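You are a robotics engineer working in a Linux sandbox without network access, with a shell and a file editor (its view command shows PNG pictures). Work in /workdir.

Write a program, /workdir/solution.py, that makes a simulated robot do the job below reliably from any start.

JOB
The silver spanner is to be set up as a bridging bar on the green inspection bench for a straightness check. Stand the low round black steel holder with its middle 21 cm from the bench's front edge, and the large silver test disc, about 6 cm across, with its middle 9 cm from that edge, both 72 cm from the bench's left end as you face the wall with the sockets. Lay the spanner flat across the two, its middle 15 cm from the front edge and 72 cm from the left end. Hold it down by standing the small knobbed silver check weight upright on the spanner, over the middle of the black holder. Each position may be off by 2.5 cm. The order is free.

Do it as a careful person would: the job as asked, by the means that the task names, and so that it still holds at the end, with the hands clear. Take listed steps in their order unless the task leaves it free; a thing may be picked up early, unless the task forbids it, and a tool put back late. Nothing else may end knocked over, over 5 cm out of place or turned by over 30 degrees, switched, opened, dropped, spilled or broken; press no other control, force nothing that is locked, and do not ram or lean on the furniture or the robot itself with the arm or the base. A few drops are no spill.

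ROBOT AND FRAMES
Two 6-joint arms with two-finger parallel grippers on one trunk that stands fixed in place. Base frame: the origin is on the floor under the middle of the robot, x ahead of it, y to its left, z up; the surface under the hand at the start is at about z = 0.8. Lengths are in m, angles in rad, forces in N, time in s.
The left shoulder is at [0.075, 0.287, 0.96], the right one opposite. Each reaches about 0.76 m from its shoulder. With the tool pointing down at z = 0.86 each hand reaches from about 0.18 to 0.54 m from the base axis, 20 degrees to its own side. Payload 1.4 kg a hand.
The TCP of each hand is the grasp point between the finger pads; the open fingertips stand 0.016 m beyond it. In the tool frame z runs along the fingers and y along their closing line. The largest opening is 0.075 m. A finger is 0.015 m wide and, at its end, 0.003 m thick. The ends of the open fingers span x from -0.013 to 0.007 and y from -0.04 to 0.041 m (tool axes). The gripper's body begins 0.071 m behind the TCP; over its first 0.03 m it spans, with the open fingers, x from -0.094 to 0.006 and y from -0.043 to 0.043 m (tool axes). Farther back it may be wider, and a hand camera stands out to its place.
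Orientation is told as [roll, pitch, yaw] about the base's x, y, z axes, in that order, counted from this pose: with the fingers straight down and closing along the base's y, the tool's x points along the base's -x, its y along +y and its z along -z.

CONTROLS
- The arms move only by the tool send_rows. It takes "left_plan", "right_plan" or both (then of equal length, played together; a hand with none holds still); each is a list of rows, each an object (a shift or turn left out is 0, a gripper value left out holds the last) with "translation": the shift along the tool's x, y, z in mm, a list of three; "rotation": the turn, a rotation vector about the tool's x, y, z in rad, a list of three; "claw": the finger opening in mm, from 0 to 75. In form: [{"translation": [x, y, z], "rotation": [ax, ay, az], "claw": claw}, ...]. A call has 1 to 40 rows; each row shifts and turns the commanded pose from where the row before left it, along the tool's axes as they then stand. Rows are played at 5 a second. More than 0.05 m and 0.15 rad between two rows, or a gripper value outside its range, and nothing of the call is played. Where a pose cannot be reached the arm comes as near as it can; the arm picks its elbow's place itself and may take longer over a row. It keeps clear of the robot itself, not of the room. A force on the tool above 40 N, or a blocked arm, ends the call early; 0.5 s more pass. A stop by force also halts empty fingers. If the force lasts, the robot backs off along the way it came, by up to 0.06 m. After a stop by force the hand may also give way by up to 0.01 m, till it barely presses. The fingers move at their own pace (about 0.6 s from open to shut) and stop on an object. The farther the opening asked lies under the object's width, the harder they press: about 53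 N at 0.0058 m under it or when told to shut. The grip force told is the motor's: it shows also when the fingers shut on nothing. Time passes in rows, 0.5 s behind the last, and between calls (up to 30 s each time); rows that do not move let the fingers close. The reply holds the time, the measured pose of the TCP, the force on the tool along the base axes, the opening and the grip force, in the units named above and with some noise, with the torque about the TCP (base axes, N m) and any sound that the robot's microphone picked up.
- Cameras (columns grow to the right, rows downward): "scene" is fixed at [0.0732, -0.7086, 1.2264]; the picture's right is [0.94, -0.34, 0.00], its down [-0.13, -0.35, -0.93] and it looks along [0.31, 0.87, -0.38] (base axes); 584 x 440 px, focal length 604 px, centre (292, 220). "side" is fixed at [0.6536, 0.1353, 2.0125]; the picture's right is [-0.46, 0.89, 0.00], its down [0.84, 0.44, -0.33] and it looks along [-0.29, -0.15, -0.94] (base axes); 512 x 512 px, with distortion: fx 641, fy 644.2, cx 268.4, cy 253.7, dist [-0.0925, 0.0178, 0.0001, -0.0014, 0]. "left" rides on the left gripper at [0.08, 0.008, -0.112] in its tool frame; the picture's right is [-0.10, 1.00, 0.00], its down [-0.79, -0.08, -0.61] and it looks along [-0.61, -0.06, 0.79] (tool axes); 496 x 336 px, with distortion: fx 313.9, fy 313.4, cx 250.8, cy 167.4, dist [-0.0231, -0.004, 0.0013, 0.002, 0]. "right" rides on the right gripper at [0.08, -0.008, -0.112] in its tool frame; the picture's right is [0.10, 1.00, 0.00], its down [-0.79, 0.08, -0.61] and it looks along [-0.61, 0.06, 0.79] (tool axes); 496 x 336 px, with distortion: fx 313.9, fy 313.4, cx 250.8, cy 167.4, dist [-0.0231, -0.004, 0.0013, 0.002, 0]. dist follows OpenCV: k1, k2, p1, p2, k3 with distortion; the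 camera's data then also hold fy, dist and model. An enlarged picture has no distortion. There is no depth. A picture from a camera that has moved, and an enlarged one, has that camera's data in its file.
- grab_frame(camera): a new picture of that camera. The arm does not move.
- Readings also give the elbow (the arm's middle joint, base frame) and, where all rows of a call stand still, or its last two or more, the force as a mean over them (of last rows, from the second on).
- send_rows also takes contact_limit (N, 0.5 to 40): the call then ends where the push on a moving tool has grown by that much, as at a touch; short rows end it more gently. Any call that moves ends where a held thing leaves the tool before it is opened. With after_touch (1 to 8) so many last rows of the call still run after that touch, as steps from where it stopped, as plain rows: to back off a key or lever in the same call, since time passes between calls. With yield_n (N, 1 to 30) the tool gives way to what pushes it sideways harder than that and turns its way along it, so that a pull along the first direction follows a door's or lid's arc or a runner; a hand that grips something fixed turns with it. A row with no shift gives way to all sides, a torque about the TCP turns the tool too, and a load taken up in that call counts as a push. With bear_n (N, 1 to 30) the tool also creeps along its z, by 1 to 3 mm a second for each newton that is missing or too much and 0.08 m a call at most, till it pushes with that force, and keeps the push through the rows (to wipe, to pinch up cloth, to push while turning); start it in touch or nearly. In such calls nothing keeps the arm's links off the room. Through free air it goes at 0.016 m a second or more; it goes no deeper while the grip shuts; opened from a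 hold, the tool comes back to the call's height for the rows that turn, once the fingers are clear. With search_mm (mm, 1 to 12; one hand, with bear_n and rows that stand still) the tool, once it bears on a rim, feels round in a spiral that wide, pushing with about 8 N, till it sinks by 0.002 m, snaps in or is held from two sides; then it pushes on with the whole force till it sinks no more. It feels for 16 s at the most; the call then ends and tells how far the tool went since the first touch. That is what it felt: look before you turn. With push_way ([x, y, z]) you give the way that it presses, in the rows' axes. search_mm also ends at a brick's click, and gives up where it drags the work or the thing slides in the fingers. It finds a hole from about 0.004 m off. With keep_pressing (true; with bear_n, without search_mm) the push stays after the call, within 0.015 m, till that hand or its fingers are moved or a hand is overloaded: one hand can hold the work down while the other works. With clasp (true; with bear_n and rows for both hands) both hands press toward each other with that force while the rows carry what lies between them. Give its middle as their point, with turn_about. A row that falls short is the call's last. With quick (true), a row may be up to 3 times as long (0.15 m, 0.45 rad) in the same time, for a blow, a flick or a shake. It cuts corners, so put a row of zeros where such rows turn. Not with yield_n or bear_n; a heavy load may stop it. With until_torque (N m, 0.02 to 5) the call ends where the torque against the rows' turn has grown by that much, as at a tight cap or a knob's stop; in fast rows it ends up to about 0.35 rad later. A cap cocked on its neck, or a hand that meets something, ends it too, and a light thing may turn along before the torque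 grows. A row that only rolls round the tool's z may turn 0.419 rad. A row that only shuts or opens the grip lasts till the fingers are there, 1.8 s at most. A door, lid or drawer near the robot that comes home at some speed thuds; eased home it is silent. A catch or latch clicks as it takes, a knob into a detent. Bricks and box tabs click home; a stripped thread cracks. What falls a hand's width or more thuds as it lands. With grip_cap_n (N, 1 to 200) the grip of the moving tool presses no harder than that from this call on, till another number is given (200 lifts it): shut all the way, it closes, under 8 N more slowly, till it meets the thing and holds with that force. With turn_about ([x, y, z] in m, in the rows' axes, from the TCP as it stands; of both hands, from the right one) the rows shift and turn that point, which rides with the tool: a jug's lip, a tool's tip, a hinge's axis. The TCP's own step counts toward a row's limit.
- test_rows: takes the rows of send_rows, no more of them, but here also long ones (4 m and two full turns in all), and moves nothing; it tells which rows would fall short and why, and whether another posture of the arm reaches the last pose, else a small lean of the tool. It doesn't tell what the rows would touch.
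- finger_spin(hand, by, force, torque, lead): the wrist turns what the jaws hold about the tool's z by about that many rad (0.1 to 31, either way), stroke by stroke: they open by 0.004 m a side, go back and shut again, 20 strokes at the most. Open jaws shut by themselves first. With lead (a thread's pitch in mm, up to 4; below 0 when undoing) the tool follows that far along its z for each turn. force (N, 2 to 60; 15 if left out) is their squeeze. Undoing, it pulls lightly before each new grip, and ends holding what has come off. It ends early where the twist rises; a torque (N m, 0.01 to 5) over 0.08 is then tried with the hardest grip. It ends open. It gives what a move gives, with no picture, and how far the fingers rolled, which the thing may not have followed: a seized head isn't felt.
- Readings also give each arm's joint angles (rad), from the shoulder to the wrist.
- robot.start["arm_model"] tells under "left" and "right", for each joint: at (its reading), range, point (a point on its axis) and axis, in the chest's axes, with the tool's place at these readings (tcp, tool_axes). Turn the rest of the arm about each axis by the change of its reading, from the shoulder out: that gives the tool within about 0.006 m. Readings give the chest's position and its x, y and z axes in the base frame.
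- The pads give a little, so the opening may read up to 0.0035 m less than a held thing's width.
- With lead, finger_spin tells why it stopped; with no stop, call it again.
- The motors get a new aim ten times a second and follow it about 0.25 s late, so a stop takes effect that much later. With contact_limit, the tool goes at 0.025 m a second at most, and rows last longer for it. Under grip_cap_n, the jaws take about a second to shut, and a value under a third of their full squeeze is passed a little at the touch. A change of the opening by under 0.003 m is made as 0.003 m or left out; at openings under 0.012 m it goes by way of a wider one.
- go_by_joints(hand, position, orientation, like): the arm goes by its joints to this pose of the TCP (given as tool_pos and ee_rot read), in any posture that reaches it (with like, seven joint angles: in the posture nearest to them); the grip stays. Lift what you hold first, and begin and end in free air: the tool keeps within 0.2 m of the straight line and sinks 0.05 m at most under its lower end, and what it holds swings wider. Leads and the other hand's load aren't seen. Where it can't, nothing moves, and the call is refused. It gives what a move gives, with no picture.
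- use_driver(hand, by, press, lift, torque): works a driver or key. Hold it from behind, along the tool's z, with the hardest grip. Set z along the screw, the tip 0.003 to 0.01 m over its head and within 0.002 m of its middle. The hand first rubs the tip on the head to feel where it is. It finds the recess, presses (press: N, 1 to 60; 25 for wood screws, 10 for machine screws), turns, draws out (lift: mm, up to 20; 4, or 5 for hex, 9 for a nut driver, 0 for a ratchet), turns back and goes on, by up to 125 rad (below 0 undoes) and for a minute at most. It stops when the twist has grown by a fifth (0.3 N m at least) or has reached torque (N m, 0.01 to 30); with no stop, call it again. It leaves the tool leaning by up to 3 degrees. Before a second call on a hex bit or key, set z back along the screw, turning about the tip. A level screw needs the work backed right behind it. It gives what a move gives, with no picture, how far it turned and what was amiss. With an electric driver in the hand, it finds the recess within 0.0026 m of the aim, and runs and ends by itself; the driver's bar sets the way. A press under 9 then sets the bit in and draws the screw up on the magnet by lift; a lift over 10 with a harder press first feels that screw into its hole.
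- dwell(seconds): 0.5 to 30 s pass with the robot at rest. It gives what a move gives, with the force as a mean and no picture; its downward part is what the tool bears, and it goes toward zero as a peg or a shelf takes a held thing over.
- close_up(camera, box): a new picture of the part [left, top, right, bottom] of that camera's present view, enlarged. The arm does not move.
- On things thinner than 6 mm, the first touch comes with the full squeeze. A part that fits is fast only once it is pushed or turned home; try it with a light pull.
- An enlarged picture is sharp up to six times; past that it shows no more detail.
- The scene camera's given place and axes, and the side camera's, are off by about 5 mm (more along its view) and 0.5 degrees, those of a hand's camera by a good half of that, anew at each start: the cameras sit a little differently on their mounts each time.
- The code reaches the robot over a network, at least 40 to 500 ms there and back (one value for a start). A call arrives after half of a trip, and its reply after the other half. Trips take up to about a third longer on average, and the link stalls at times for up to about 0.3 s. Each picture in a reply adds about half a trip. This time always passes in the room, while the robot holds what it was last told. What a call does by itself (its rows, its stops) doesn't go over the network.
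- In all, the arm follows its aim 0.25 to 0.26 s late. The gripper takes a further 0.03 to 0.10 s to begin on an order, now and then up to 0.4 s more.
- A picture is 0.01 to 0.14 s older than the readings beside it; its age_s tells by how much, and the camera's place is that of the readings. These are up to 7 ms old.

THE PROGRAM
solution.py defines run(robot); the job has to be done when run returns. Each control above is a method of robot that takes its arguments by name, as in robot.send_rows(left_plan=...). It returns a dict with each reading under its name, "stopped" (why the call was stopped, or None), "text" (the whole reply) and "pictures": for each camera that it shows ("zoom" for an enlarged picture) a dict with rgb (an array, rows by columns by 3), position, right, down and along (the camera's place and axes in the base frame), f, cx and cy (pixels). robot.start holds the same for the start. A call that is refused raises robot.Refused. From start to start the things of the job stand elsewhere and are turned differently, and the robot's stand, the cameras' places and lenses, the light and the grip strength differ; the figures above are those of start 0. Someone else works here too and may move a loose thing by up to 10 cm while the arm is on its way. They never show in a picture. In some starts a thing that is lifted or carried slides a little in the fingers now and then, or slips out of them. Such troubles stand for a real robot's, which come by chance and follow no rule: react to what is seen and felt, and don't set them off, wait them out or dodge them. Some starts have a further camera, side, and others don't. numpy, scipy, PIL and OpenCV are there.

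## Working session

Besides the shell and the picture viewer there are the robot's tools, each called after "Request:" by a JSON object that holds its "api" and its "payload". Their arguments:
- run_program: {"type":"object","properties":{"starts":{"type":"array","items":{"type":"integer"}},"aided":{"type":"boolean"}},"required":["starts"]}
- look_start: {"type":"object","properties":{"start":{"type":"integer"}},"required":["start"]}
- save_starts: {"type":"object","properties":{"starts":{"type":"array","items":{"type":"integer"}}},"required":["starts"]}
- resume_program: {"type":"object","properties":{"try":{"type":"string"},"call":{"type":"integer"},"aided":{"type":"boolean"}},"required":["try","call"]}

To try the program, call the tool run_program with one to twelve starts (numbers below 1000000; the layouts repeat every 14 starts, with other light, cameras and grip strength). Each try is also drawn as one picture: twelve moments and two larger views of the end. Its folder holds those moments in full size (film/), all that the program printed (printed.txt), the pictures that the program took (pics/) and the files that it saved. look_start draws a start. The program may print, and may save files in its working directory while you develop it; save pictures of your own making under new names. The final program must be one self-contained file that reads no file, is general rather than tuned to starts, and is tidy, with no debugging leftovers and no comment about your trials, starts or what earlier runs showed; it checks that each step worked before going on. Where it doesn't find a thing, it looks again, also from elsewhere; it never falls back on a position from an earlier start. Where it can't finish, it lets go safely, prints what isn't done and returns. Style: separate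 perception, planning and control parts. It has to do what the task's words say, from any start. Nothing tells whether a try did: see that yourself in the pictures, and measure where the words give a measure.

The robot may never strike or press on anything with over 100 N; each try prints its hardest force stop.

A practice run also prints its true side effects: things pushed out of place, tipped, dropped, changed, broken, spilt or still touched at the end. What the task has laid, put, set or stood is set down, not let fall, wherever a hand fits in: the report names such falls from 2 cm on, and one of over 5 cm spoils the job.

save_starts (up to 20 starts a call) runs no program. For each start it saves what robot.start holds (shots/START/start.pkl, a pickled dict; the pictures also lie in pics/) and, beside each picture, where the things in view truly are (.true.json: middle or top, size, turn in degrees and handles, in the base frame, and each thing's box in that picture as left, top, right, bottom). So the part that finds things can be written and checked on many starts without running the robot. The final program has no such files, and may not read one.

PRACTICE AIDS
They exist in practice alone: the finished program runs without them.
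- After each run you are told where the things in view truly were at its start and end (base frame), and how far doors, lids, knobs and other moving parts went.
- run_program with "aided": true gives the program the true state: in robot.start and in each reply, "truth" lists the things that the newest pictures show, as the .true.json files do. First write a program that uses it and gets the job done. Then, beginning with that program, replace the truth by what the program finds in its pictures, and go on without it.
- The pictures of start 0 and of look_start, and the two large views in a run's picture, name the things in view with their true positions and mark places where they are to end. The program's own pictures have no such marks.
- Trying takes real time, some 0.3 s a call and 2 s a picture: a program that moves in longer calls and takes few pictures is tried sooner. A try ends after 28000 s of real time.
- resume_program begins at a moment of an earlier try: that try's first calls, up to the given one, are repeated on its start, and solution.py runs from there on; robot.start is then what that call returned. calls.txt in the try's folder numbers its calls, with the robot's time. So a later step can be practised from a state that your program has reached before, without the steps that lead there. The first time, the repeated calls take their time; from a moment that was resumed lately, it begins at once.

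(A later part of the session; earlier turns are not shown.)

```bash
cd /workdir && cat src/50_planning.py
```

```text
# ----------------------------------------------------------------------------
# Planning: what goes where, and in which order
# ----------------------------------------------------------------------------

FROM_LEFT_END = 0.72
FROM_FRONT_EDGE = {HOLDER: 0.21, DISC: 0.09, SPANNER: 0.15, WEIGHT: 0.21}
# The weight stands on the flat root of the spanner's open head, this far from the spanner's middle.
# That is a little more than asked, so the holder and the other two share the difference.
SEAT = 0.066
SUPPORTS = {HOLDER: (), DISC: (), SPANNER: (HOLDER, DISC), WEIGHT: (HOLDER, DISC, SPANNER)}


def asked_place(scene, shape):
    return scene.corner.apply([FROM_FRONT_EDGE[shape], -FROM_LEFT_END, 0])


def goal_of(scene, shape):
    """Where the thing is to be set, given where the things under it are."""
    if shape in (HOLDER, DISC):
        share = (SEAT - FROM_FRONT_EDGE[HOLDER] + FROM_FRONT_EDGE[SPANNER]) / 2
        return Pose(asked_place(scene, shape) + scene.corner.R[:, 0] * (share if shape is HOLDER else -share))
    holder = scene.poses[HOLDER].p
    if shape is SPANNER:
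        span = holder - scene.poses[DISC].p
        yaw = np.arctan2(span[1], span[0])
        return scene.resting(SPANNER, turned_pose(holder - SEAT * heading(yaw), yaw))
    spanner = scene.poses[SPANNER]
    along = np.clip(spanner.local(holder)[0], SEAT - 0.002, SEAT + 0.002)
    return scene.resting(WEIGHT, Pose(spanner.apply([along, 0, 0])))


def in_place(scene, shape):
    """Whether the thing is as the job asks, with room to spare."""
    if shape in scene.missing or not all(in_place(scene, other) for other in SUPPORTS[shape]):
        return False
    pose = scene.poses[shape]
    miss = level_distance(pose.p, asked_place(scene, shape))
    if shape is SPANNER:
        return (miss < 0.017 and level_distance(pose.apply([SEAT, 0, 0]), scene.poses[HOLDER].p) < 0.009
                and level_distance(pose.apply([shape.RING_X, 0, 0]), scene.poses[DISC].p) < DISC.radius - 0.005)
    if shape is WEIGHT:
        return (miss < 0.017 and not toppled(shape, pose) and level_distance(pose.p, scene.poses[HOLDER].p) < 0.013
                and level_distance(pose.p, scene.poses[SPANNER].apply([SEAT, 0, 0])) < 0.008)
    bridged = SPANNER in scene.poses and scene.poses[SPANNER].p[2] > BENCH_Z + 0.01
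    return miss < (0.017 if bridged else 0.01)


def uppermost(scene, shape):
    """The thing itself, or else what lies on top of it."""
    pose = scene.poses[shape]
    above = [other for other, its in scene.others(shape) if shape in SUPPORTS[other] and not toppled(other, its)
             and its.p[2] > pose.p[2] + 0.003 and gap_between(shape, pose, other, its) < 0]
    return uppermost(scene, above[-1]) if above else shape


def next_move(scene):
    """The thing to move next, and whether it goes to its goal rather than aside; None if all is in place."""
    if toppled(WEIGHT, scene.poses[WEIGHT]):
        return WEIGHT, False
    for shape in SHAPES:
        if in_place(scene, shape):
            continue
        goal = goal_of(scene, shape)
        in_the_way = [other for other, its in scene.others(shape)
                      if not in_place(scene, other) and gap_between(shape, goal, other, its) < 0.02]
        first = uppermost(scene, (in_the_way or [shape])[-1])
        return first, first is shape
    return None


def free_poses(scene, shape, yaw, near):
    """Poses on the bare bench, away from the things and from their goals, the nearest first."""
    taken = scene.others(shape) + [(other, Pose(asked_place(scene, other), scene.corner.R))
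                                   for other in SHAPES if other is not shape]
    poses = []
    for x, y in itertools.product(np.arange(0.08, 0.31, 0.03), np.arange(-0.27, 0.28, 0.03)):
        pose = turned_pose(scene.corner.apply([x, y - FROM_LEFT_END, 0]), yaw)
        spots = pose.apply(shape.discs[:, :3])
        if (min(gap_between(shape, pose, other, its) for other, its in taken) > 0.045
                and (scene.relief.distance(spots) - shape.discs[:, 3]).min() > 0.03
                and scene.corner.local(spots)[:, 0].min() > 0.05):
            poses.append(pose)
    return sorted(poses, key=lambda pose: level_distance(pose.p, near))


# ----------------------------------------------------------------------------
# Planning: grasps and paths
# ----------------------------------------------------------------------------

@dataclass
class Grip:
    """How a thing is handled: the opening on it and round it, the fingertips' height over its foot,
    the best lean of the tool, and how near its place it must come down."""
    width: float
    opening: float
    tip_height: float
    best_lean: float
    accuracy: float


GRIPS = {HOLDER: Grip(0.048, 0.075, 0.003, 0.45, 0.006), DISC: Grip(0.062, 0.075, 0.0025, 0.45, 0.006),
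         SPANNER: Grip(0.0125, 0.045, -0.002, 0.15, 0.004), WEIGHT: Grip(0.023, 0.055, 0.006, 0.3, 0.0035)}
LEANS, RAISING_LEANS = np.radians(np.arange(0, 51, 5)), np.radians([-35, -30, -25, -20])
RAISING_X = 0.45
CARRY_HEIGHT, VIEW_HEIGHT = 0.025, 0.12
TRUNK_FRONT, TRUNK_TOP = 0.15, 0.92


def hold_of(shape, yaw, lean):
    """The tool's pose when it holds a thing that rests on the origin."""
    axes = tool_axes(yaw, lean)
    place = -axes @ [0.006 * lean / (np.pi / 4), 0, 0.016]
    place[2] = GRIPS[shape].tip_height - min((axes @ [x, 0, 0.016])[2] for x in (-0.006, 0.006))
    return Pose(place, axes)


def backed_off(tool, distance):
    """The tool drawn back that far, half way between straight up and along its fingers."""
    way = UP - tool.R[:, 2]
    return tool.shifted(distance * way / np.linalg.norm(way))


def gripper_skin(opening):
    """Points on the fingers, the gripper's body, the wrist and the camera, in the tool frame."""
    points = []
    for side, depth in itertools.product((-1, 1), np.arange(0, 0.088, 0.0125)):
        for x in np.linspace(0.006, -0.006 - depth, 2 + int(depth / 0.025)):
            points.append([x, side * (opening / 2 + 0.003 + 0.22 * depth), 0.016 - depth])
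    points += itertools.product((-0.094, -0.04, 0.015), np.linspace(-0.07, 0.07, 7), (-0.075, -0.1))
    points += itertools.product((0.067, 0.095), (-0.022, 0.022), (-0.097, -0.127))
    points += [[-0.03 + 0.035 * np.cos(a), 0.035 * np.sin(a), z] for a in np.arange(6) * 1.047 for z in (-0.14, -0.2)]
    return np.array(points)


def clearances(scene, points, taken=None):
    """Each point's distance from the clutter, from the robot's trunk and from the things but the taken one."""
    distances = np.minimum(scene.relief.distance(points), np.hypot(np.maximum(points[..., 0] - TRUNK_FRONT, 0),
                                                                   np.maximum(points[..., 2] - TRUNK_TOP, 0)))
    for shape, pose in scene.others(taken):
        local = pose.local(points)
        beside = (level_distance(local[..., None, :], shape.discs[:, :3]) - shape.discs[:, 3]).min(-1)
        beyond = np.maximum(local[..., 2] - shape.height, -local[..., 2])
        distances = np.minimum(distances, np.hypot(np.maximum(beside, 0), np.maximum(beyond, 0)))
    return distances


def crowding(scene, shape, tool, opening):
    """A cost for how near the open gripper comes to anything else while it reaches for the thing."""
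    skin = gripper_skin(opening)
    points = np.array([backed_off(tool, distance).apply(skin) for distance in (0, 0.02, 0.05)])
    room, wanted = clearances(scene, points, shape), np.where(skin[:, 2] > -0.02, 0.012, 0.022)
    return np.sum((np.maximum(wanted - room, 0) / 0.005) ** 2 + 50 * (room < 0.002))


def strain(arm, tool):
    """A cost for how little reserve the arm has at this grasp and above it; infinite if it does not reach."""
    joints = arm.solve(tool, arm.facing(tool.p), margin=0.015)
    for pose in (backed_off(tool, 0.06), tool.shifted(CARRY_HEIGHT * UP)):
        if joints is None or arm.solve(pose, joints, margin=0.015) is None:
            return np.inf
    beyond = tool.shifted(0.04 * UP + 0.008 * heading(arm.azimuth(tool.p)))
    return 10.0 * sum(arm.solve(pose, joints, margin) is None
                      for pose in (tool, beyond) for margin in (0.04, 0.07))


@dataclass
class Plan:
    """A hand takes the thing at start and sets it down at end; hold is the tool's pose in the thing's frame."""
    shape: object
    hand: str
    hold: Pose
    opening: float
    start: Pose
    end: Pose
    to_goal: bool = False


def best_stance(scene, arm, shape, pose, hold, opening):
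    """(cost, pose) for the best way to stand at the thing. One that turns freely counts as turned to suit.

    Where the tool would lean too far, the thing stands on the rim of its foot, from where it rights itself.
    """
    azimuth, stances = arm.azimuth(pose.p), [pose]
    if turns_freely(shape, pose):
        lean = np.arccos(-hold.R[2, 2])
        pitch = lean - np.pi / 4 if lean > LEANS[-1] + 0.01 else 0.0
        stances = [turned_pose(pose.p + shape.radius * np.sin(pitch) * UP, azimuth + turn, pitch)
                   for turn in np.radians([0, 15, -15, 30, -30, 45, -45, 60, -60, 90, -90])]
    options, best = [], (np.inf, None)
    for stance in stances:
        tool = stance @ hold
        options.append((crowding(scene, shape, tool, opening) + 2 * wrapped(tool.yaw - 0.6 * azimuth) ** 2, stance))
    for cost, stance in sorted(options, key=lambda option: option[0]):
        if cost < best[0]:
            best = min(best, (cost + strain(arm, stance @ hold), stance), key=lambda option: option[0])
    return best


class Planner:
    """Plans the next move at no more than a given cost. Grasps like those of failed plans count as worse."""

    def __init__(self, scene, arms, failed, limit):
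        self.scene, self.arms, self.failed, self.limit = scene, arms, failed, limit

    def grasps(self, shape, start, end):
        """(cost, hand, hold, opening) of the grasps that come into question, the cheapest first."""
        grip, options = GRIPS[shape], []
        raising = toppled(shape, start) and not toppled(shape, end)
        leans, best_lean = (RAISING_LEANS, RAISING_LEANS[0]) if raising else (LEANS, grip.best_lean)
        posture = on_its_side(shape) if toppled(shape, start) else UPRIGHT
        yaws = (0,) if turns_freely(shape, end) else (0, np.pi)
        openings = {grip.opening, min(grip.opening, grip.width + 0.016)}
        for hand, yaw, lean, opening in itertools.product(HANDS, yaws, leans, openings):
            hold = posture.inverse() @ hold_of(shape, yaw, lean)
            failures = sum(plan.shape is shape and plan.hand == hand and np.allclose(plan.hold.R, hold.R, atol=0.1)
                           for plan in self.failed)
            cost = (4 * (lean - best_lean) ** 2 + 3 * level_distance(start.p, self.arms[hand].points[0])
                    + 4 * (opening < grip.opening) + failures * (failures - 1))
            options.append((cost, hand, hold, opening))
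        return sorted(options, key=lambda option: option[0])

    def transfer(self, shape, start, end):
        """The best way to move the thing in one grasp, or None."""
        best, least = None, self.limit
        for cost, hand, hold, opening in self.grasps(shape, start, end):
            stances = []
            for pose in (start, end):
                if cost < least:
                    extra, stance = best_stance(self.scene, self.arms[hand], shape, pose, hold, opening)
                    cost += extra
                    stances.append(stance)
            if cost < least:
                best, least = Plan(shape, hand, hold, opening, *stances), cost
        return best

    def first(self, shape, start, ends):
        return next(filter(None, (self.transfer(shape, start, end) for end in ends)), None)

    def aside(self, shape, yaw, near):
        start = self.scene.poses[shape]
        ends = [end for end in free_poses(self.scene, shape, yaw, near) if level_distance(end.p, start.p) > 0.02]
        return self.first(shape, start, ends[:10])

    def raising(self, shape):
        """A plan that stands a toppled thing on its foot, or else lays it so that this can be done next."""
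        start = self.scene.poses[shape]
        spots = free_poses(self.scene, shape, 0, [RAISING_X, start.p[1], BENCH_Z])[:5]
        laid = (turned_pose(spot.p, arm.azimuth(spot.p) + turn) @ on_its_side(shape)
                for spot in spots for arm in self.arms.values() for turn in (-1.85, 1.85))
        return self.first(shape, start, itertools.chain(spots, (pose for pose in laid if self.first(shape, pose, spots))))

    def move(self, shape, to_goal):
        """A plan that brings the thing to its goal, or else part of the way, or aside; or None."""
        start = self.scene.poses[shape]
        if toppled(shape, start):
            return self.raising(shape)
        if not to_goal:
            return self.aside(shape, start.yaw, start.p)
        goal = goal_of(self.scene, shape)
        plan = self.transfer(shape, start, goal)
        if plan:
            return replace(plan, to_goal=True)
        return self.aside(shape, start.yaw + wrapped(goal.yaw - start.yaw) / 2, (start.p + goal.p) / 2)

    def making_room(self, shape):
        """A plan that takes a close neighbour of the thing away, or None."""
        pose = self.scene.poses[shape]
        gaps = {other: gap_between(shape, pose, other, its) for other, its in self.scene.others(shape)}
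        neighbours = (uppermost(self.scene, other) for other in sorted(gaps, key=gaps.get) if gaps[other] < 0.04)
        return next(filter(None, (self.move(other, False) for other in neighbours if other is not shape)), None)


def plan_next(scene, arms, move, failed):
    """A roomy plan for that move, or else a tight one, or else one that makes room for it; or None."""
    scene.relief.update()
    roomy, tight = (Planner(scene, arms, failed, limit) for limit in (30, 150))
    return roomy.move(*move) or tight.move(*move) or tight.making_room(move[0])


def landing(scene, plan):
    """Where to set the carried thing down after a last look; None if its place is no longer fit for it."""
    shape, end, supports = plan.shape, plan.end, ()
    if plan.to_goal:
        supports = SUPPORTS[shape]
        goal = goal_of(scene, shape)
        end = Pose(goal.p, end.R) if shape.round else goal
    taken = any(gap_between(shape, end, other, its) < 0.005
                for other, its in scene.others(shape) if other not in supports)
    return None if taken or not all(in_place(scene, other) for other in supports) else end


def between(start, end, step):
    """Poses on the straight way from start to end, the last of them end."""
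    twist = start.twist_to(end)
    count = int(np.ceil(max(np.linalg.norm(twist[:3]), 0.2 * np.linalg.norm(twist[3:]), 1e-6) / step))
    return [start.toward(end, share) for share in np.arange(1, count + 1) / count]


def bowed_route(start, end, bow):
    """Poses about 0.01 apart from start to end, on a way whose middle lies by bow beside the straight one."""
    turn, tip = wrapped(end.yaw - start.yaw), end.pitch - start.pitch
    length = max(np.linalg.norm(end.p - start.p) + 2 * np.linalg.norm(bow), 0.2 * np.hypot(turn, tip))
    return [turned_pose(start.p + share * (end.p - start.p) + np.sin(np.pi * share) * bow,
                        start.yaw + share * turn, start.pitch + share * tip)
            for share in np.linspace(0, 1, 2 + int(length / 0.01))]


def carry_route(scene, arm, plan, start, end):
    """The carried thing's poses from above start to above end: over the bench, and round things rather than over."""
    shape, best, least = plan.shape, None, np.inf
    shifts = np.arange(-3, 4) * 0.04
    for bow in sorted(map(np.array, itertools.product(shifts, shifts, [0])), key=np.linalg.norm):
        route = bowed_route(start, end, bow)
        places = np.array([pose.p for pose in route])
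        spots = np.array([pose.apply(shape.discs[:, :3]) for pose in route])
        spots[..., 2] = BENCH_Z
        tops = np.full(len(route), BENCH_Z)
        for other, its in scene.others(shape):
            gaps = (level_distance(spots[:, :, None], its.apply(other.discs[:, :3]))
                    - shape.discs[:, 3:] - other.discs[:, 3]).min((1, 2))
            tops = np.where(gaps < 0.015, np.maximum(tops, its.p[2] + other.height), tops)
        room = np.minimum(scene.relief.distance(spots), scene.corner.local(spots)[..., 0]) - shape.discs[:, 3]
        along = np.r_[0, np.cumsum(level_distance(places[1:], places[:-1]))]
        cost = along[-1] + np.sum(tops - BENCH_Z) + 2 * np.sum(np.maximum(0.025 - room.min(1), 0))
        if cost < least:
            cost += sum(min(1.0, 0.005 * strain(arm, route[len(route) * k // 6] @ plan.hold)) for k in range(1, 6))
        if cost < least:
            rise = 0.01 if shape.round else 0.016
            heights = np.max(tops + rise - np.abs(along[:, None] - along), axis=1).clip(BENCH_Z + CARRY_HEIGHT)
            best, least = [Pose([*pose.p[:2], z + pose.p[2] - pose.apply(shape.corners)[:, 2].min()], pose.R)
                           for pose, z in zip(route, heights)], cost
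    return best


def joint_steps(arm, start, end, step):
    """Joint angles from start to end, so many that the tool moves by about step from one to the next."""
    poses = [arm.read_pose(start + share * (end - start)) for share in np.linspace(0, 1, 7)]
    twists = np.array([a.twist_to(b) for a, b in zip(poses, poses[1:])])
    longest = max(np.linalg.norm(twists[:, :3], axis=1).max(), 0.3 * np.linalg.norm(twists[:, 3:], axis=1).max())
    count = max(1, int(np.ceil(6 * longest / step)))
    return [start + share * (end - start) for share in np.arange(1, count + 1) / count]


def travel_route(scene, arm, joints, target, opening):
    """Joint angles by which the empty hand gets to the target pose clear of everything, or None."""
    def raised(pose, seed):
        for height, back in ((0.1, 0.04), (0.06, 0.03), (0.03, 0.03), (0.0, 0.04)):
            rise = np.clip(BENCH_Z + 0.17 - pose.p[2], 0, height)
            found = arm.solve(pose.shifted(rise * UP - back * heading(arm.azimuth(pose.p))), seed)
            if found is not None:
                return found
        return seed

    end = arm.solve(target, arm.facing(target.p), margin=0.01)
    if end is None:
        return None
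    if scene is None:
        return [end]
    leave, arrive = raised(arm.true_pose(joints), joints), raised(target, end)
    middle = np.r_[(leave[0] + arrive[0]) / 2, arm.home[1:5], (leave[5] + arrive[5]) / 2]
    skin = gripper_skin(opening)
    best, most = None, -np.inf
    for route in ([end], [arrive, end], [leave, end], [leave, arrive, end], [leave, middle, arrive, end]):
        steps = [joints] + [each for a, b in zip([joints] + route, route) for each in joint_steps(arm, a, b, 0.015)]
        points = np.array([arm.true_pose(each).apply(skin) for each in steps])
        room = np.minimum(clearances(scene, points), points[..., 2] - BENCH_Z).min(1)
        if room.min() > min(0.03, 0.85 * room[0], 0.85 * room[-1]):
            return route
        if room[1:-1].min(initial=1) > most:
            best, most = route, room[1:-1].min(initial=1)
    return best


def stations(*rows):
    return [Pose(row[:3], tool_axes(*np.radians(row[3:]))) for row in rows]


# Tool poses (x, y, z, yaw and lean in degrees) whose pictures overlap and cover all that the arms reach.
SURVEY = {
    "left": stations((0.28, 0.12, 0.98, 0, -5), (0.40, 0.10, 0.95, -20, 12), (0.43, 0.20, 1.02, 0, 22),
                     (0.33, 0.20, 0.92, -10, 20), (0.27, 0.28, 0.98, 0, -5), (0.38, 0.26, 0.96, 35, 0),
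                     (0.42, 0.40, 1.00, 20, 10), (0.28, 0.44, 0.98, 15, -5), (0.30, 0.54, 0.98, 30, 0)),
    "right": stations((0.27, -0.45, 0.98, 0, -5), (0.42, -0.36, 1.00, 0, 10), (0.34, -0.25, 0.92, -10, 22),
                      (0.27, -0.26, 0.98, 15, -5), (0.40, -0.20, 0.96, 40, 0), (0.43, -0.18, 1.02, 0, 20),
                      (0.42, -0.03, 1.02, 25, 24), (0.33, 0.00, 0.96, 25, 5), (0.28, -0.10, 0.98, 0, -5))}
PARKED = dict(zip(HANDS, stations((0.27, 0.5, 0.98, 0, 0), (0.27, -0.45, 0.98, 0, -5))))


def survey_rounds():
    """Lists of (hand, tool pose); each round looks from slightly other places."""
    for twist in ([0, 0, 0, 0, 0, 0], [0, 0.03, 0.02, 0, 0, 0.25], [-0.02, -0.02, 0.03, 0, 0, -0.15]):
        yield [(hand, pose.twisted(np.array(twist))) for hand in HANDS for pose in SURVEY[hand]]


def vantage_points(arms, spot, first_hand=None):
    """(hand, tool pose) for looking at a spot and all round it, the given or else the nearer hand first."""
    for hand in sorted(HANDS, key=lambda name: (name != first_hand, level_distance(spot, arms[name].points[0]))):
        arm = arms[hand]
        for ahead, aside in ((0, 0), (-0.03, 0.06), (0.07, 0), (-0.08, 0), (0, -0.09), (0, 0.12)):
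            aim = spot + [ahead, aside, 0]
            yaw = max(0.6 * arm.azimuth(aim), -0.3)
            for lean in (0.0, 0.15, 0.3, 0.45, 0.55):
                x, y, _ = aim - VIEW_HEIGHT * np.tan(0.6 + lean) * heading(yaw)
                tool = Pose([max(x, 0.24), y, BENCH_Z + VIEW_HEIGHT], tool_axes(yaw, lean))
                if x < 0.52 and arm.solve(tool, arm.facing(tool.p), margin=0.06) is not None:
                    yield hand, tool
                    break
```

```bash
cd /workdir && cat src/60_control.py src/40_scene.py
```

```text
# ----------------------------------------------------------------------------
# Control: one arm
# ----------------------------------------------------------------------------

class Trouble(Exception):
    """A step did not work out; the text says what happened."""


class Hand:
    """Moves one arm. Its soft joints trail their command, so the command leads by the friction's lag and a bias."""

    LAG = np.array([0.003, 0.009, 0.005, 0.003, 0.003, 0.004])

    def __init__(self, robot, name):
        self.robot, self.name = robot, name
        self.arm = ArmModel(robot.start, name)
        self.camera = HandCamera(robot.start, name)
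        self._note(robot.start)
        self.told = reported_pose(robot.start, name)
        self.bias, self.ways, self.turned_at = np.zeros(6), np.zeros(6), self.joints

    def _note(self, reply):
        self.reply = reply
        joints = reported_joints(reply, self.name)
        tool, _, jacobian = self.arm.chain(joints)
        miss = tool.twist_to(reported_pose(reply, self.name))
        self.joints = joints + np.linalg.solve(jacobian.T @ jacobian + 1e-4 * np.eye(6), jacobian.T @ miss)

    @property
    def tool(self):
        return self.arm.true_pose(self.joints)

    @property
    def opening(self):
        return self.reply[self.name + "_width"]

    def _send(self, poses, opening=None):
        """Play commanded poses as rows."""
        rows, told = [], self.told
        for pose in poses:
            twist = told.twist_to(pose)
            count = int(max(np.linalg.norm(twist[:3]) / 0.048, np.linalg.norm(twist[3:]) / 0.145)) + 1
            for part in [told.toward(pose, share) for share in np.arange(1, count + 1) / count]:
                step, told = told.inverse() @ part, part
                row = {"translation": (1000 * step.p).tolist(), "rotation": rotation_vector(step.R).tolist()}
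                rows.append((row if opening is None else dict(row, claw=1000 * opening), part))
        for first in range(0, len(rows), 40):
            batch = rows[first:first + 40]
            try:
                self._note(self.robot.send_rows(**{self.name + "_plan": [row for row, _ in batch]}))
            except self.robot.Refused as refusal:
                raise Trouble(f"the {self.name} arm refused a move: {refusal}") from refusal
            self.told = batch[-1][1]
            if self.reply["stopped"] or "out of reach" in self.reply["text"]:
                self.told, self.ways = reported_pose(self.reply, self.name), np.zeros(6)
                raise Trouble(f"the {self.name} arm did not finish a move: {self.reply['stopped'] or 'out of reach'}")

    def _drive(self, path, touching=False, opening=None):
        """Go through these joint angles, one to a row. In free air the remaining miss corrects the bias."""
        poses = []
        for joints in path:
            moving = np.abs(joints - self.turned_at) > 0.0025
            self.ways = np.where(moving, np.sign(joints - self.turned_at), self.ways)
            self.turned_at = np.where(moving, joints, self.turned_at)
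            command = np.clip(joints + self.bias + self.LAG * self.ways, *(self.arm.limits + [[0.003], [-0.003]]))
            poses.append(self.arm.read_pose(command))
        self._send(poses, opening)
        if not touching:
            self.bias = np.clip(command - self.joints - self.LAG * self.ways, -0.08, 0.08)
            self.turned_at = self.joints

    def travel(self, route, opening):
        """Go by the joints through the route's joint angles."""
        legs = zip([self.joints] + route, route)
        self._drive([each for a, b in legs for each in joint_steps(self.arm, a, b, 0.04)], opening=opening)

    def follow(self, poses, touching=False):
        """Go through these tool poses, one to a row."""
        path = [self.joints]
        for pose in poses:
            path.append(self.arm.solve(pose, path[-1], margin=0.005, slack=0.004))
            if path[-1] is None:
                raise Trouble(f"the {self.name} arm does not reach")
        self._drive(path[1:], touching)

    def move(self, pose, step, touching=False):
        self.follow(between(self.tool, pose, step), touching)

    def settle(self, pose, step, tolerance=0.002):
        """Go to the pose, and correct the command until the tool rests there."""
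        for _ in range(4):
            self.move(pose, step)
            miss = self.tool.twist_to(pose)
            if np.linalg.norm(miss[:3]) < tolerance and np.linalg.norm(miss[3:]) < 10 * tolerance:
                return

    def lower(self, pose, deepest):
        """Sink to the pose, and on in short steps, until something bears the tool; tells whether it does."""
        self.move(pose.shifted(-0.002 * UP), 0.003, touching=True)
        for depth in np.arange(0.005, deepest, 0.0025):
            self.follow([pose.shifted(-depth * UP)], touching=True)
            if self.tool.p[2] > pose.p[2] - depth + 0.0045:
                return True
        return False

    def grip(self, opening):
        self._send([self.told], opening)

    def view(self):
        picture = self.robot.grab_frame(camera=self.name)["pictures"][self.name]
        return View(picture, self.name, self.camera, self.arm, self.reply)


# ----------------------------------------------------------------------------
# Perception: keeping track of the things
# ----------------------------------------------------------------------------

class Scene:
    """Where the bench and the things are believed to be. A thing in `missing` was not at its last pose."""

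    def __init__(self, bench_map, corner, views):
        self.map, self.corner = bench_map, corner
        self.relief = Relief(corner)
        self.poses, self.missing = {}, set(SHAPES)
        for view in views:
            self.relief.carve(view)
        for shape in SHAPES:
            self.find(shape, views)
        self.relief.update()

    def others(self, shape):
        return [(other, pose) for other, pose in self.poses.items() if other is not shape and other not in self.missing]

    def put(self, shape, pose):
        self.poses[shape] = pose
        self.missing.discard(shape)
        self.relief.exempt(pose.apply(shape.discs[:, :3]), shape.discs[:, 3])

    def top_under(self, spots, shapes):
        """The height of the bench, or of one of these things, under each spot."""
        tops = np.full(len(spots), BENCH_Z)
        for shape, pose in self.poses.items():
            if shape in shapes:
                local = pose.local(spots)
                faces = shape.top_at(local)
                tops = np.fmax(tops, pose.apply(np.column_stack([local[:, :2], faces]))[:, 2])
        return tops

    def resting(self, shape, pose):
        """The pose in which the thing, at that place, rests on the bench or on other things."""
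        if shape is not SPANNER:
            middle = pose.apply([[0, 0, 0.3 * shape.height]])
            top = self.top_under(middle, (HOLDER, DISC, SPANNER) if shape is WEIGHT else ())[0]
            posture = on_its_side(shape) if toppled(shape, pose) else UPRIGHT
            return turned_pose([*middle[0, :2], top], pose.yaw) @ posture
        xs = np.linspace(shape.RING_X, shape.HEAD_X, 30)
        tops = self.top_under(pose.p + xs[:, None] * heading(pose.yaw), (HOLDER, DISC))
        behind, ahead = xs[xs < 0, None], xs[xs > 0]
        slopes = (tops[xs > 0] - tops[xs < 0, None]) / (ahead - behind)
        middles = tops[xs > 0] - slopes * ahead
        pitch = -np.arctan(slopes.flat[middles.argmax()])
        return turned_pose([*pose.p[:2], middles.max()], pose.yaw, pitch)

    def _evidence(self, shape, view, held):
        """The view's evidence, without what things on top of the shape or before it hide."""
        bodies = [] if held is None else [view.tool.apply(held.corners)]
        own = self.poses.get(shape)
        for other, pose in self.others(shape) if own else ():
            rise = pose.p[2] - own.p[2]
            nearer = level_distance(pose.p, view.eye.p) < level_distance(own.p, view.eye.p)
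            if (held is None or other is not held.shape) and (rise > 0.003 or (rise > -0.003 and nearer)):
                bodies.append(pose.apply(other.corners))
        return Evidence(view, view.outline_mask(bodies, view.eye))

    def _fitted(self, shape, evidence, pose):
        for slack in (0.002, 0.001):
            pose = evidence.fit(shape, self.resting(shape, pose), level_moves(shape, pose), slack)
        return pose

    def _guesses(self, shape, evidence, near, within):
        """Poses round a point at which the view may show the thing: on the bench, or on the holder or the disc."""
        areas = [([*near[:2], BENCH_Z], within, 3)]
        for other, pose in self.others(shape) if shape in (SPANNER, WEIGHT) and shape in self.poses else ():
            if other in (HOLDER, DISC) and level_distance(pose.p, near) < within + 0.05:
                areas.append((pose.p + 0.02 * UP, other.radius, 1) if shape is WEIGHT else (pose.p + 0.012 * UP, 0.1, 2))
        postures = (UPRIGHT, on_its_side(shape)) if shape is WEIGHT else (UPRIGHT,)
        return [guess for (middle, radius, count), posture in itertools.product(areas, postures)
                for guess in evidence.candidates(shape, middle, radius, posture, count)]

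    def _possible(self, shape, pose):
        """Whether the pose is on the bench and not inside another thing."""
        on_bench = self.corner.local(pose.p)
        return on_bench[0] > 0 > on_bench[1] and all(
            gap_between(shape, pose, other, its) > -0.004 or abs(pose.p[2] - its.p[2]) > 0.003
            for other, its in self.others(shape))

    def _rating(self, shape, evidence, pose, slack=0.0008):
        rating, seen = evidence.rating(shape, pose, slack, on_bench=pose.p[2] < BENCH_Z + 0.003)
        return rating * self._possible(shape, pose), seen

    def find(self, shape, views, near=None):
        """Take the thing to be where these views agree best, if they agree well enough."""
        evidences = [self._evidence(shape, view, None) for view in views]
        best, best_rating = None, 0.75 * shape.sure
        for evidence in evidences:
            last = [self.poses[shape]] if shape in self.poses else []
            area = (evidence.eye.p, 0.5) if near is None else (near, 0.15)
            for guess in last + self._guesses(shape, evidence, *area):
                pose = self._fitted(shape, evidence, guess)
                if self._rating(shape, evidence, pose)[0] < 0.7 * shape.sure:
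                    continue
                ratings, seen = np.array([self._rating(shape, each, pose, 0.0012) for each in evidences]).T
                distances = np.array([np.linalg.norm(pose.p - each.eye.p) for each in evidences])
                weights = (seen > 0.6) * (seen * np.minimum(1, 0.3 / distances)) ** 2
                rating = weights @ ratings / (weights.sum() + 0.3)
                if rating > best_rating:
                    best, best_rating = pose, rating
        if best is not None:
            self.put(shape, best)
        return best is not None

    def follow(self, shape, view, focus, held):
        """Check a thing against a new view; a thing in focus is measured anew. Tells whether it was seen."""
        believed = self.poses[shape]
        if np.linalg.norm(believed.p - view.eye.p) > (0.42 if focus else 0.33):
            return False
        evidence = self._evidence(shape, view, held)
        if self._rating(shape, evidence, believed)[1] < (0.25 if focus else 0.7):
            return False
        pose = self._fitted(shape, evidence, believed)
        rating = self._rating(shape, evidence, pose)[0]
        if rating < 0.7 * shape.sure or not (focus or level_distance(pose.p, believed.p) > 0.005):
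            pose = believed
        options = [(rating + 0.12, pose)] if rating > 0.45 * shape.sure else []
        for guess in self._guesses(shape, evidence, believed.p, 0.13) if focus else ():
            pose = self._fitted(shape, evidence, guess)
            rating, seen = self._rating(shape, evidence, pose)
            if seen > 0.6 and rating > shape.sure:
                options.append((rating, pose))
        if options:
            self.put(shape, max(options, key=lambda option: option[0])[1])
        else:
            self.missing.add(shape)
        return bool(options)

    def observe(self, view, focus=(), held=None):
        """Take in a new view, perhaps of a hand that holds something; tells which things were seen."""
        self.map.place(view, held and view.outline_mask([held.corners], view.camera.mount))
        if held is None:
            self.relief.carve(view)
        return [shape for shape in SHAPES if shape not in self.missing and not (held and shape is held.shape)
                and self.follow(shape, view, shape in focus, held)]


def gap_between(shape, pose, other, other_pose):
    """The level distance between two things' outlines."""
    distances = level_distance(pose.apply(shape.discs[:, :3])[:, None], other_pose.apply(other.discs[:, :3]))
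    return (distances - shape.discs[:, 3:] - other.discs[:, 3]).min()


class Held:
    """A thing in the fingers. Its pose on the tool follows where pictures show that a round thing has slid."""

    def __init__(self, shape, on_tool):
        self.shape, self.on_tool, self.shown = shape, on_tool, None

    @property
    def corners(self):
        return self.on_tool.apply(self.shape.corners)

    def update(self, view):
        if not self.shape.round:
            return
        evidence, tool, before = Evidence(view), view.tool, self.shown or self.on_tool
        moves = np.zeros((3, 6))
        moves[0, :3], moves[1, :3], moves[2, 3:] = tool.R[:, 0], tool.R[:, 2], tool.R[:, 1] / 0.03
        now = tool.inverse() @ evidence.fit(self.shape, tool @ before, moves, 0.002)
        old, new = (evidence.rating(self.shape, tool @ each, on_bench=False)[0] for each in (before, now))
        if self.shown is None:
            self.shown = now
        elif new > max(self.shape.sure, 2.5 * old):
            self.on_tool, self.shown = now @ before.inverse() @ self.on_tool, now
```

Request:
{"api": "run_program", "payload": {"starts": [10,11,12,13], "aided": true}}

```text
start 10: the program ran to its end; ended at 219 s after 151 calls; force stops 0; side effects: none; picture: runs/013_start10/film.png
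truly, at the start (base frame, m): threaded bolt holder middle [0.59, 0.043, 0.809], turned 77.0 degrees; inspection bench front top [0.42, -0.05, 0.8], turned -90.0 degrees; hardness test block middle [0.584, -0.12, 0.807], turned 44.0 degrees; spanner middle [0.447, 0.086, 0.804], turned 0.0 degrees; check weight middle [0.327, -0.181, 0.818], turned 114.0 degrees; bare steel zero plate middle [0.61, 0.395, 0.807], turned -83.0 degrees; m-sixteen hex nut middle [0.622, 0.498, 0.81], turned -67.0 degrees; m-twenty-four gauged nut middle [0.68, -0.145, 0.855], turned -90.0 degrees; m-sixteen hex nut middle [0.622, 0.56, 0.81], turned -54.0 degrees; m-twenty gauged nut middle [0.68, -0.07, 0.854], turned -90.0 degrees; m-sixteen test stud middle [0.69, 0.31, 0.933], turned -90.0 degrees; sample tray middle [0.65, 0.56, 0.812], turned -90.0 degrees
truly, at the end (base frame, m): threaded bolt holder middle [0.494, -0.055, 0.809], turned 64.0 degrees; inspection bench front top [0.42, -0.05, 0.8], turned -90.0 degrees; hardness test block middle [0.37, -0.052, 0.807], turned 64.0 degrees; spanner middle [0.426, -0.053, 0.82], turned 1.0 degrees; check weight middle [0.494, -0.054, 0.841], turned 120.0 degrees; torque wrench head middle [0.35, -0.756, 0.807], turned to 0.0 degrees (shut 0.0, open 14.0); m-sixteen hex bolt middle [0.67, -0.53, 0.813], turned -170.0 degrees; sorting tray middle [0.67, -0.53, 0.815], turned -90.0 degrees
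truly, parts that move: torque wrench head turns from 0 (shut) to 14 (open) degrees: 0 at the start, 0 to 0 on the way, 0 at the end; demagnetiser power switch turns from 0 (shut) to 90 (open) degrees: 0 at the start, 0 to 0 on the way, 0 at the end; coating thickness gauge power switch turns from 0 (shut) to 90 (open) degrees: 0 at the start, 0 to 0 on the way, 0 at the end; coating thickness gauge zero button slides from 0 (shut) to 4 (open) mm: -0 at the start, -0 to -0 on the way, -0 at the end; torque checker power switch turns from 0 (shut) to 90 (open) degrees: 0 at the start, 0 to 0 on the way, 0 at the end
The bridging bar is set up.

start 11: the program ran to its end; ended at 229 s after 167 calls; force stops 0; side effects: none; picture: runs/013_start11/film.png
truly, at the start (base frame, m): threaded bolt holder middle [0.576, 0.012, 0.809], turned -169.0 degrees; inspection bench front top [0.42, -0.05, 0.8], turned -90.0 degrees; hardness test block middle [0.603, -0.1, 0.807], turned -2.0 degrees; spanner middle [0.385, 0.271, 0.804], turned 0.0 degrees; check weight middle [0.315, -0.154, 0.818], turned 134.0 degrees; bare steel zero plate middle [0.61, 0.394, 0.807], turned -83.0 degrees; m-sixteen hex nut middle [0.622, 0.497, 0.81], turned -67.0 degrees; m-sixteen hex nut middle [0.622, 0.559, 0.81], turned -54.0 degrees; m-sixteen hex nut middle [0.622, 0.621, 0.81], turned -38.0 degrees; sample tray middle [0.65, 0.559, 0.812], turned -90.0 degrees
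truly, at the end (base frame, m): threaded bolt holder middle [0.495, -0.057, 0.809], turned -177.0 degrees; inspection bench front top [0.42, -0.05, 0.8], turned -90.0 degrees; hardness test block middle [0.37, -0.054, 0.807], turned 16.0 degrees; spanner middle [0.427, -0.055, 0.82], turned 0.0 degrees; check weight middle [0.495, -0.054, 0.841], turned 133.0 degrees; m-sixteen hex nut middle [0.622, 0.497, 0.81], turned -67.0 degrees; bare steel zero plate middle [0.61, 0.394, 0.807], turned -83.0 degrees; m-sixteen hex nut middle [0.622, 0.559, 0.81], turned -54.0 degrees; m-sixteen hex nut middle [0.622, 0.621, 0.81], turned -38.0 degrees; sample tray middle [0.65, 0.559, 0.812], turned -90.0 degrees; m-sixteen hex bolt middle [0.67, -0.53, 0.813], turned -170.0 degrees; sorting tray middle [0.67, -0.53, 0.815], turned -90.0 degrees; sorting tray middle [0.67, -0.34, 0.815], turned -90.0 degrees; m-sixteen hex nut middle [0.678, 0.497, 0.81], turned -55.0 degrees
truly, parts that move: coating thickness gauge power switch turns from 0 (shut) to 90 (open) degrees: 0 at the start, 0 to 0 on the way, 0 at the end; torque checker power switch turns from 0 (shut) to 90 (open) degrees: 0 at the start, 0 to 0 on the way, 0 at the end; torque checker clear button slides from 0 (shut) to 4 (open) mm: -0 at the start, -0 to -0 on the way, -0 at the end; coating thickness gauge zero button slides from 0 (shut) to 4 (open) mm: -0 at the start, -0 to -0 on the way, -0 at the end
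the holder is not where it was seen; looking again
The bridging bar is set up.

start 12: the program ran to its end; ended at 203 s after 169 calls; force stops 0; side effects: none; picture: runs/013_start12/film.png
truly, at the start (base frame, m): threaded bolt holder middle [0.616, 0.066, 0.809], turned -81.0 degrees; inspection bench front top [0.47, 0.0, 0.8], turned -90.0 degrees; hardness test block middle [0.607, -0.102, 0.807], turned 66.0 degrees; spanner middle [0.462, 0.132, 0.804], turned 0.0 degrees; check weight middle [0.399, -0.159, 0.818], turned 67.0 degrees
truly, at the end (base frame, m): threaded bolt holder middle [0.546, -0.003, 0.809], turned -90.0 degrees; inspection bench front top [0.47, 0.0, 0.8], turned -90.0 degrees; hardness test block middle [0.422, 0.002, 0.807], turned 85.0 degrees; spanner middle [0.48, -0.001, 0.82], turned -2.0 degrees; check weight middle [0.545, -0.002, 0.841], turned 76.0 degrees; torque wrench head middle [0.4, -0.706, 0.807], turned to 0.0 degrees (shut 0.0, open 14.0); bare steel zero plate middle [0.66, 0.451, 0.807], turned -83.0 degrees
truly, parts that move: torque wrench head turns from 0 (shut) to 14 (open) degrees: 0 at the start, 0 to 0 on the way, 0 at the end; coating thickness gauge power switch turns from 0 (shut) to 90 (open) degrees: 0 at the start, 0 to 0 on the way, 0 at the end; coating thickness gauge zero button slides from 0 (shut) to 4 (open) mm: -0 at the start, -0 to -0 on the way, -0 at the end; torque checker power switch turns from 0 (shut) to 90 (open) degrees: 0 at the start, 0 to 0 on the way, 0 at the end; torque checker hexagon turns from 0 (shut) to 12 (open) degrees: 0 at the start, 0 to 0 on the way, 0 at the end; demagnetiser power switch turns from 0 (shut) to 90 (open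) degrees: 0 at the start, 0 to 0 on the way, 0 at the end
the fingers did not get round the disc; looking again
The bridging bar is set up.

start 13: the program ran to its end; ended at 216 s after 150 calls; force stops 0; side effects: none; picture: runs/013_start13/film.png
truly, at the start (base frame, m): threaded bolt holder middle [0.573, -0.057, 0.809], turned -121.0 degrees; inspection bench front top [0.42, -0.1, 0.8], turned -90.0 degrees; hardness test block middle [0.546, -0.199, 0.807], turned -101.0 degrees; spanner middle [0.48, 0.057, 0.804], turned 0.0 degrees; check weight middle [0.388, -0.273, 0.818], turned 43.0 degrees; m-twenty-four gauged nut middle [0.68, -0.195, 0.855], turned -90.0 degrees; m-twenty gauged nut middle [0.68, -0.12, 0.854], turned -90.0 degrees; sorting tray middle [0.67, -0.39, 0.815], turned -90.0 degrees; m-sixteen gauged nut middle [0.68, -0.045, 0.853], turned -90.0 degrees
truly, at the end (base frame, m): threaded bolt holder middle [0.498, -0.105, 0.809], turned -126.0 degrees; inspection bench front top [0.42, -0.1, 0.8], turned -90.0 degrees; hardness test block middle [0.368, -0.104, 0.807], turned -95.0 degrees; spanner middle [0.434, -0.103, 0.82], turned 1.0 degrees; check weight middle [0.499, -0.101, 0.841], turned 48.0 degrees; torque wrench head middle [0.35, -0.806, 0.807], turned to 0.0 degrees (shut 0.0, open 14.0); sorting tray middle [0.67, -0.39, 0.815], turned -90.0 degrees; m-sixteen hex bolt middle [0.67, -0.58, 0.813], turned -170.0 degrees
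truly, parts that move: torque wrench head turns from 0 (shut) to 14 (open) degrees: 0 at the start, 0 to 0 on the way, 0 at the end; demagnetiser power switch turns from 0 (shut) to 90 (open) degrees: 0 at the start, 0 to 0 on the way, 0 at the end; coating thickness gauge power switch turns from 0 (shut) to 90 (open) degrees: 0 at the start, 0 to 0 on the way, 0 at the end; coating thickness gauge zero button slides from 0 (shut) to 4 (open) mm: -0 at the start, -0 to -0 on the way, -0 at the end; torque checker power switch turns from 0 (shut) to 90 (open) degrees: 0 at the start, 0 to 0 on the way, 0 at the end
the weight is not where it was seen; looking again
The bridging bar is set up.
```

```bash
cd /workdir && cp -r src bak/src_d && cat tools/odd.py | head -60 && python3 tools/odd.py 013 2>&1 | tail -40
```

```text
"""odd.py RUNPREFIX: only the unusual moments and the worst ratings of each run"""
import sys;sys.path.insert(0,'/workdir/tools')
from dev import *
import subprocess,re
for run in sorted(glob.glob('/workdir/runs/'+sys.argv[1]+'*')):
    name=run.split('/')[-1]
    out=subprocess.run([sys.executable,'/workdir/tools/trace.py',name],capture_output=True,text=True)
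    lines=out.stdout.splitlines();print('==',name,out.stderr[-200:])
    low={};zs=[];seenraw=0
    for l in lines:
        if any(k in l for k in('JUMP','MISSING','NOMAP','stopped','search')) or ('raw' in l and 'raw' not in prev): print('  ',l[:150])
        prev=l
        for k,a,b in re.findall(r' ([hdsw])(?:\[[^\]]*\])? r(-?\d+),(-?\d+)',l):
            if 'JUMP' not in l and 'MISS' not in l: low[k]=min(low.get(k,99),int(b))
        zs+=[(int(z),k) for k,z in re.findall(r' ([HDSW])\[[^\]]*\] t\S+ z(-?\d+)',l)]
    print('   lowest ratings',low,'highest carry',max(zs,default=0))
== 013_start10 
   lowest ratings {'h': 43, 'd': 58, 's': 71, 'w': 58} highest carry (38, 'W')
== 013_start11 
   43 r reach map h[-2 0 0] r0,2,96/1.0 JUMP70
   lowest ratings {'h': 44, 'd': 60, 's': 77, 'w': 62} highest carry (37, 'S')
== 013_start12 
   lowest ratings {'h': 40, 'd': 72, 's': 77, 'w': 64} highest carry (36, 'W')
== 013_start13 
   120 r reach map w[-1 -1 -0] r-1,1,62/1.0 JUMP58
   lowest ratings {'h': 54, 'd': 55, 's': 75, 'w': 62} highest carry (37, 'W')
```

View /workdir/runs/013_start12/film.png

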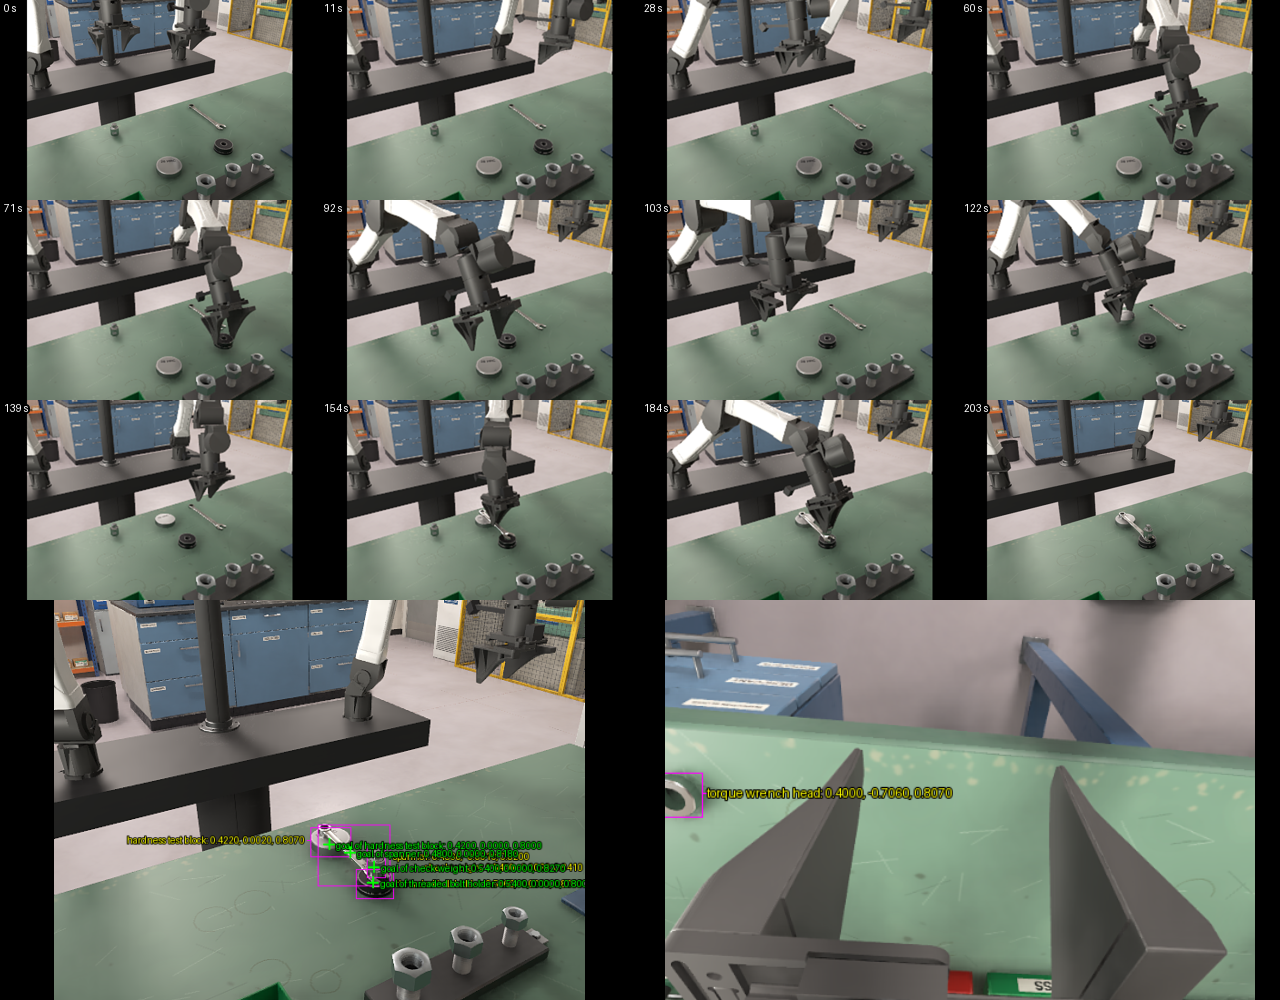

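```bash
cd /workdir && python3 tools/trace.py 013_start12 60 80 -m 2>&1 | cut -c1-220 | head -60; cat tools/trace.py | head -80
```

```text
60 77 l set_down/settle 2 cmd [-1.8  0.5 -9.2] got [-0.8 -0.3 -9.1] F [-1 1 0] w 49.6 
61 l check_hold  H[2 -2 -1] t0/1 z8 r87,88/0.8
62 79 l set_down/lower 4 cmd [ -0.9   0.6 -10.2] got [-0.2  0.  -7.9] F [-3 2 0] w 49.6 
63 79 l set_down/lower 1 cmd [-0.1  0.  -3. ] got [ 0.5 -0.8  0.2] F [-0 1 1] w 49.6 
64 80 l let_go/grip 1 cmd [0. 0. 0.] got [ 2. -1.  1.] F [-3 3 0] w 75.1 
65 82 l let_go 5 cmd [-12.8   2.3  73.2] got [-9.7 -0.9 64.1] F [1 1 -2] w 75.1 
66 84 l travel/travel 5 cmd [-100.4   34.2    0.5] got [-95.6  36.7  37.2] F [-9 6 -3] w 75.1 
67 l inspect map h[1 -1 0] r73,74,74/1.0
68 88 l travel/travel 16 cmd [-110.5  508.6   17. ] got [-172.4  470.6   49. ] F [-0 0 1] w 75.1 
69 92 r travel/travel 15 cmd [ 306.8  338.  -147.3] got [ 319.4  339.1 -107.1] F [-4 -2 1] w 75.1 
70 r reach map d[0 -1 0] r80,81,80/1.0
71 94 r reach/settle 5 cmd [  8.4  -4.6 -38.4] got [  9.3  -0.7 -35.7] F [1 0 2] w 75.1 
72 r reach map d[0 -1 0] r77,77,76/1.0
73 95 r reach/settle 3 cmd [  7.1   1.1 -14.2] got [  6.6   0.6 -15.2] F [-13 -5 0] w 75.1 
74 96 r reach/settle 1 cmd [-1.7 -1.1  4.7] got [-1.9 -1.1 -6.8] F [13 6 -0] w 75.1 
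75 97 r reach/settle 1 cmd [-0.7 -1.   4.3] got [-0.6 -1.   0.4] F [7 3 -2] w 75.1 
76 98 r reach/settle 1 cmd [3.4 2.  7.5] got [ 2.1 -0.9  8.1] F [-8 -4 -2] w 75.1 
77 99 r reach 5 cmd [ -1.1   2.6 -19.2] got [ 3.2  3.6 -1.5] F [-1 -1 1] w 75.1 
78 100 r let_go/grip 1 cmd [0. 0. 0.] got [0. 0. 0.] F [-0 -0 0] w 75.1 
79 102 r let_go 6 cmd [-13.6   2.6  75.3] got [-14.7   1.8  57.4] F [5 1 -0] w 75.1 
"""trace.py RUN [a b] [-m]: beliefs against truth at each picture; -m also the moves"""
import sys;sys.path.insert(0,'/workdir/tools')
from dev import *
moves='-m' in sys.argv;A=[x for x in sys.argv[1:] if x!='-m']
run=glob.glob('/workdir/runs/'+A[0]+'*')[0];a=int(A[1]) if len(A)>1 else 38;b=int(A[2]) if len(A)>2 else 9999
d=pickle.load(open(run+'/calls.pkl','rb'));last=d['start'];L=d['log'];I=lambda v:'['+' '.join('%.0f'%x for x in v)+']'
first=None;SH={s.name:s for s in S.SHAPES};MID={'holder':.009,'disc':.0075,'spanner':.0045,'weight':.0175}
for i,e in enumerate(L,1):
    r=e['reply'];w=[x for x in e['where'] if x not in('run','call','_send','_drive','follow','<module>','_run','view','views_from','work','move')]
    if a<=i<b:
        if e['call']=='send_rows':
            h='left' if 'left_plan' in e['kw'] else 'right';rows=e['kw'][h+'_plan'];P=S.reported_pose(last,h)
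            if moves or r['stopped']: print(i,'%.0f'%r['t'],h[0],'/'.join(w[-2:]),len(rows),'cmd',P.R@np.sum([x['translation'] for x in rows],0),'got',(np.array(r[h+'_tool_pos'])-P.p)*1000,'F',I(r[h+'_ft_force']),'w %.1f'%(r[h+'_width']*1000),(r['stopped'] or '')[:70])
        elif i<len(L):
            T={t['name']:t for t in r.get('truth',[])};nx=L[i];B=nx['before'];out=[]
            er=B.get('errand')
            if not er or er[2] is None: first=None
            for k,n in N.items():
                if k not in B.get('poses',{}): continue
                q=S.Pose(*B['poses'][k]);held=er and er[0]==k and er[2] is not None
                if held: q=S.Pose(*B['tools'][er[1]])@S.Pose(*er[2])
                if held and n in T:
                    first=first if first and first[0]==k else (k,S.Pose(*er[2]));raw=S.Pose(*B['tools'][er[1]])@first[1]
                    if not np.allclose(raw.p,q.p): out.append('raw'+I((raw.apply([0,0,MID[k]])-T[n]['centre'])*1000)+'t%.0f'%np.degrees(np.arccos(min(1,raw.R[2,2]))))
                ns=[x for x in nx['notes'] if x[0]!='p' and x[1]==k];chg=k in e['before'].get('poses',{}) and np.linalg.norm(B['poses'][k][0]-e['before']['poses'][k][0])
                if not (held or chg or len(ns)>2 or k in B['missing']): continue
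                s=k[0].upper() if held else k[0]
                if n in T: s+=I((q.apply([0,0,MID[k]])-T[n]['centre'])*1000)+(' t%.0f/%s z%.0f'%(np.degrees(np.arccos(min(1,q.R[2,2]))),T[n].get('tilt'),q.p[2]*1000-800) if held else '')
                if ns: s+=' r'+','.join('%.0f'%(100*x[3]) for x in ns[:2])+('' if len(ns)<3 else ',%.0f'%(100*max(x[3] for x in ns[2:])))+'/%.1f'%ns[0][4]
                s+=(' JUMP%.0f'%(chg*1000) if chg>.006 else '')+(' MISSING' if k in B['missing'] else '');out.append(s)
            pl=[x for x in nx['notes'] if x[0]=='p']
            print(i,e['kw']['camera'][0],w[-1],('' if not pl else 'map' if pl[0][1] else 'NOMAP'),*out)
    if 't' in r: last=r
```

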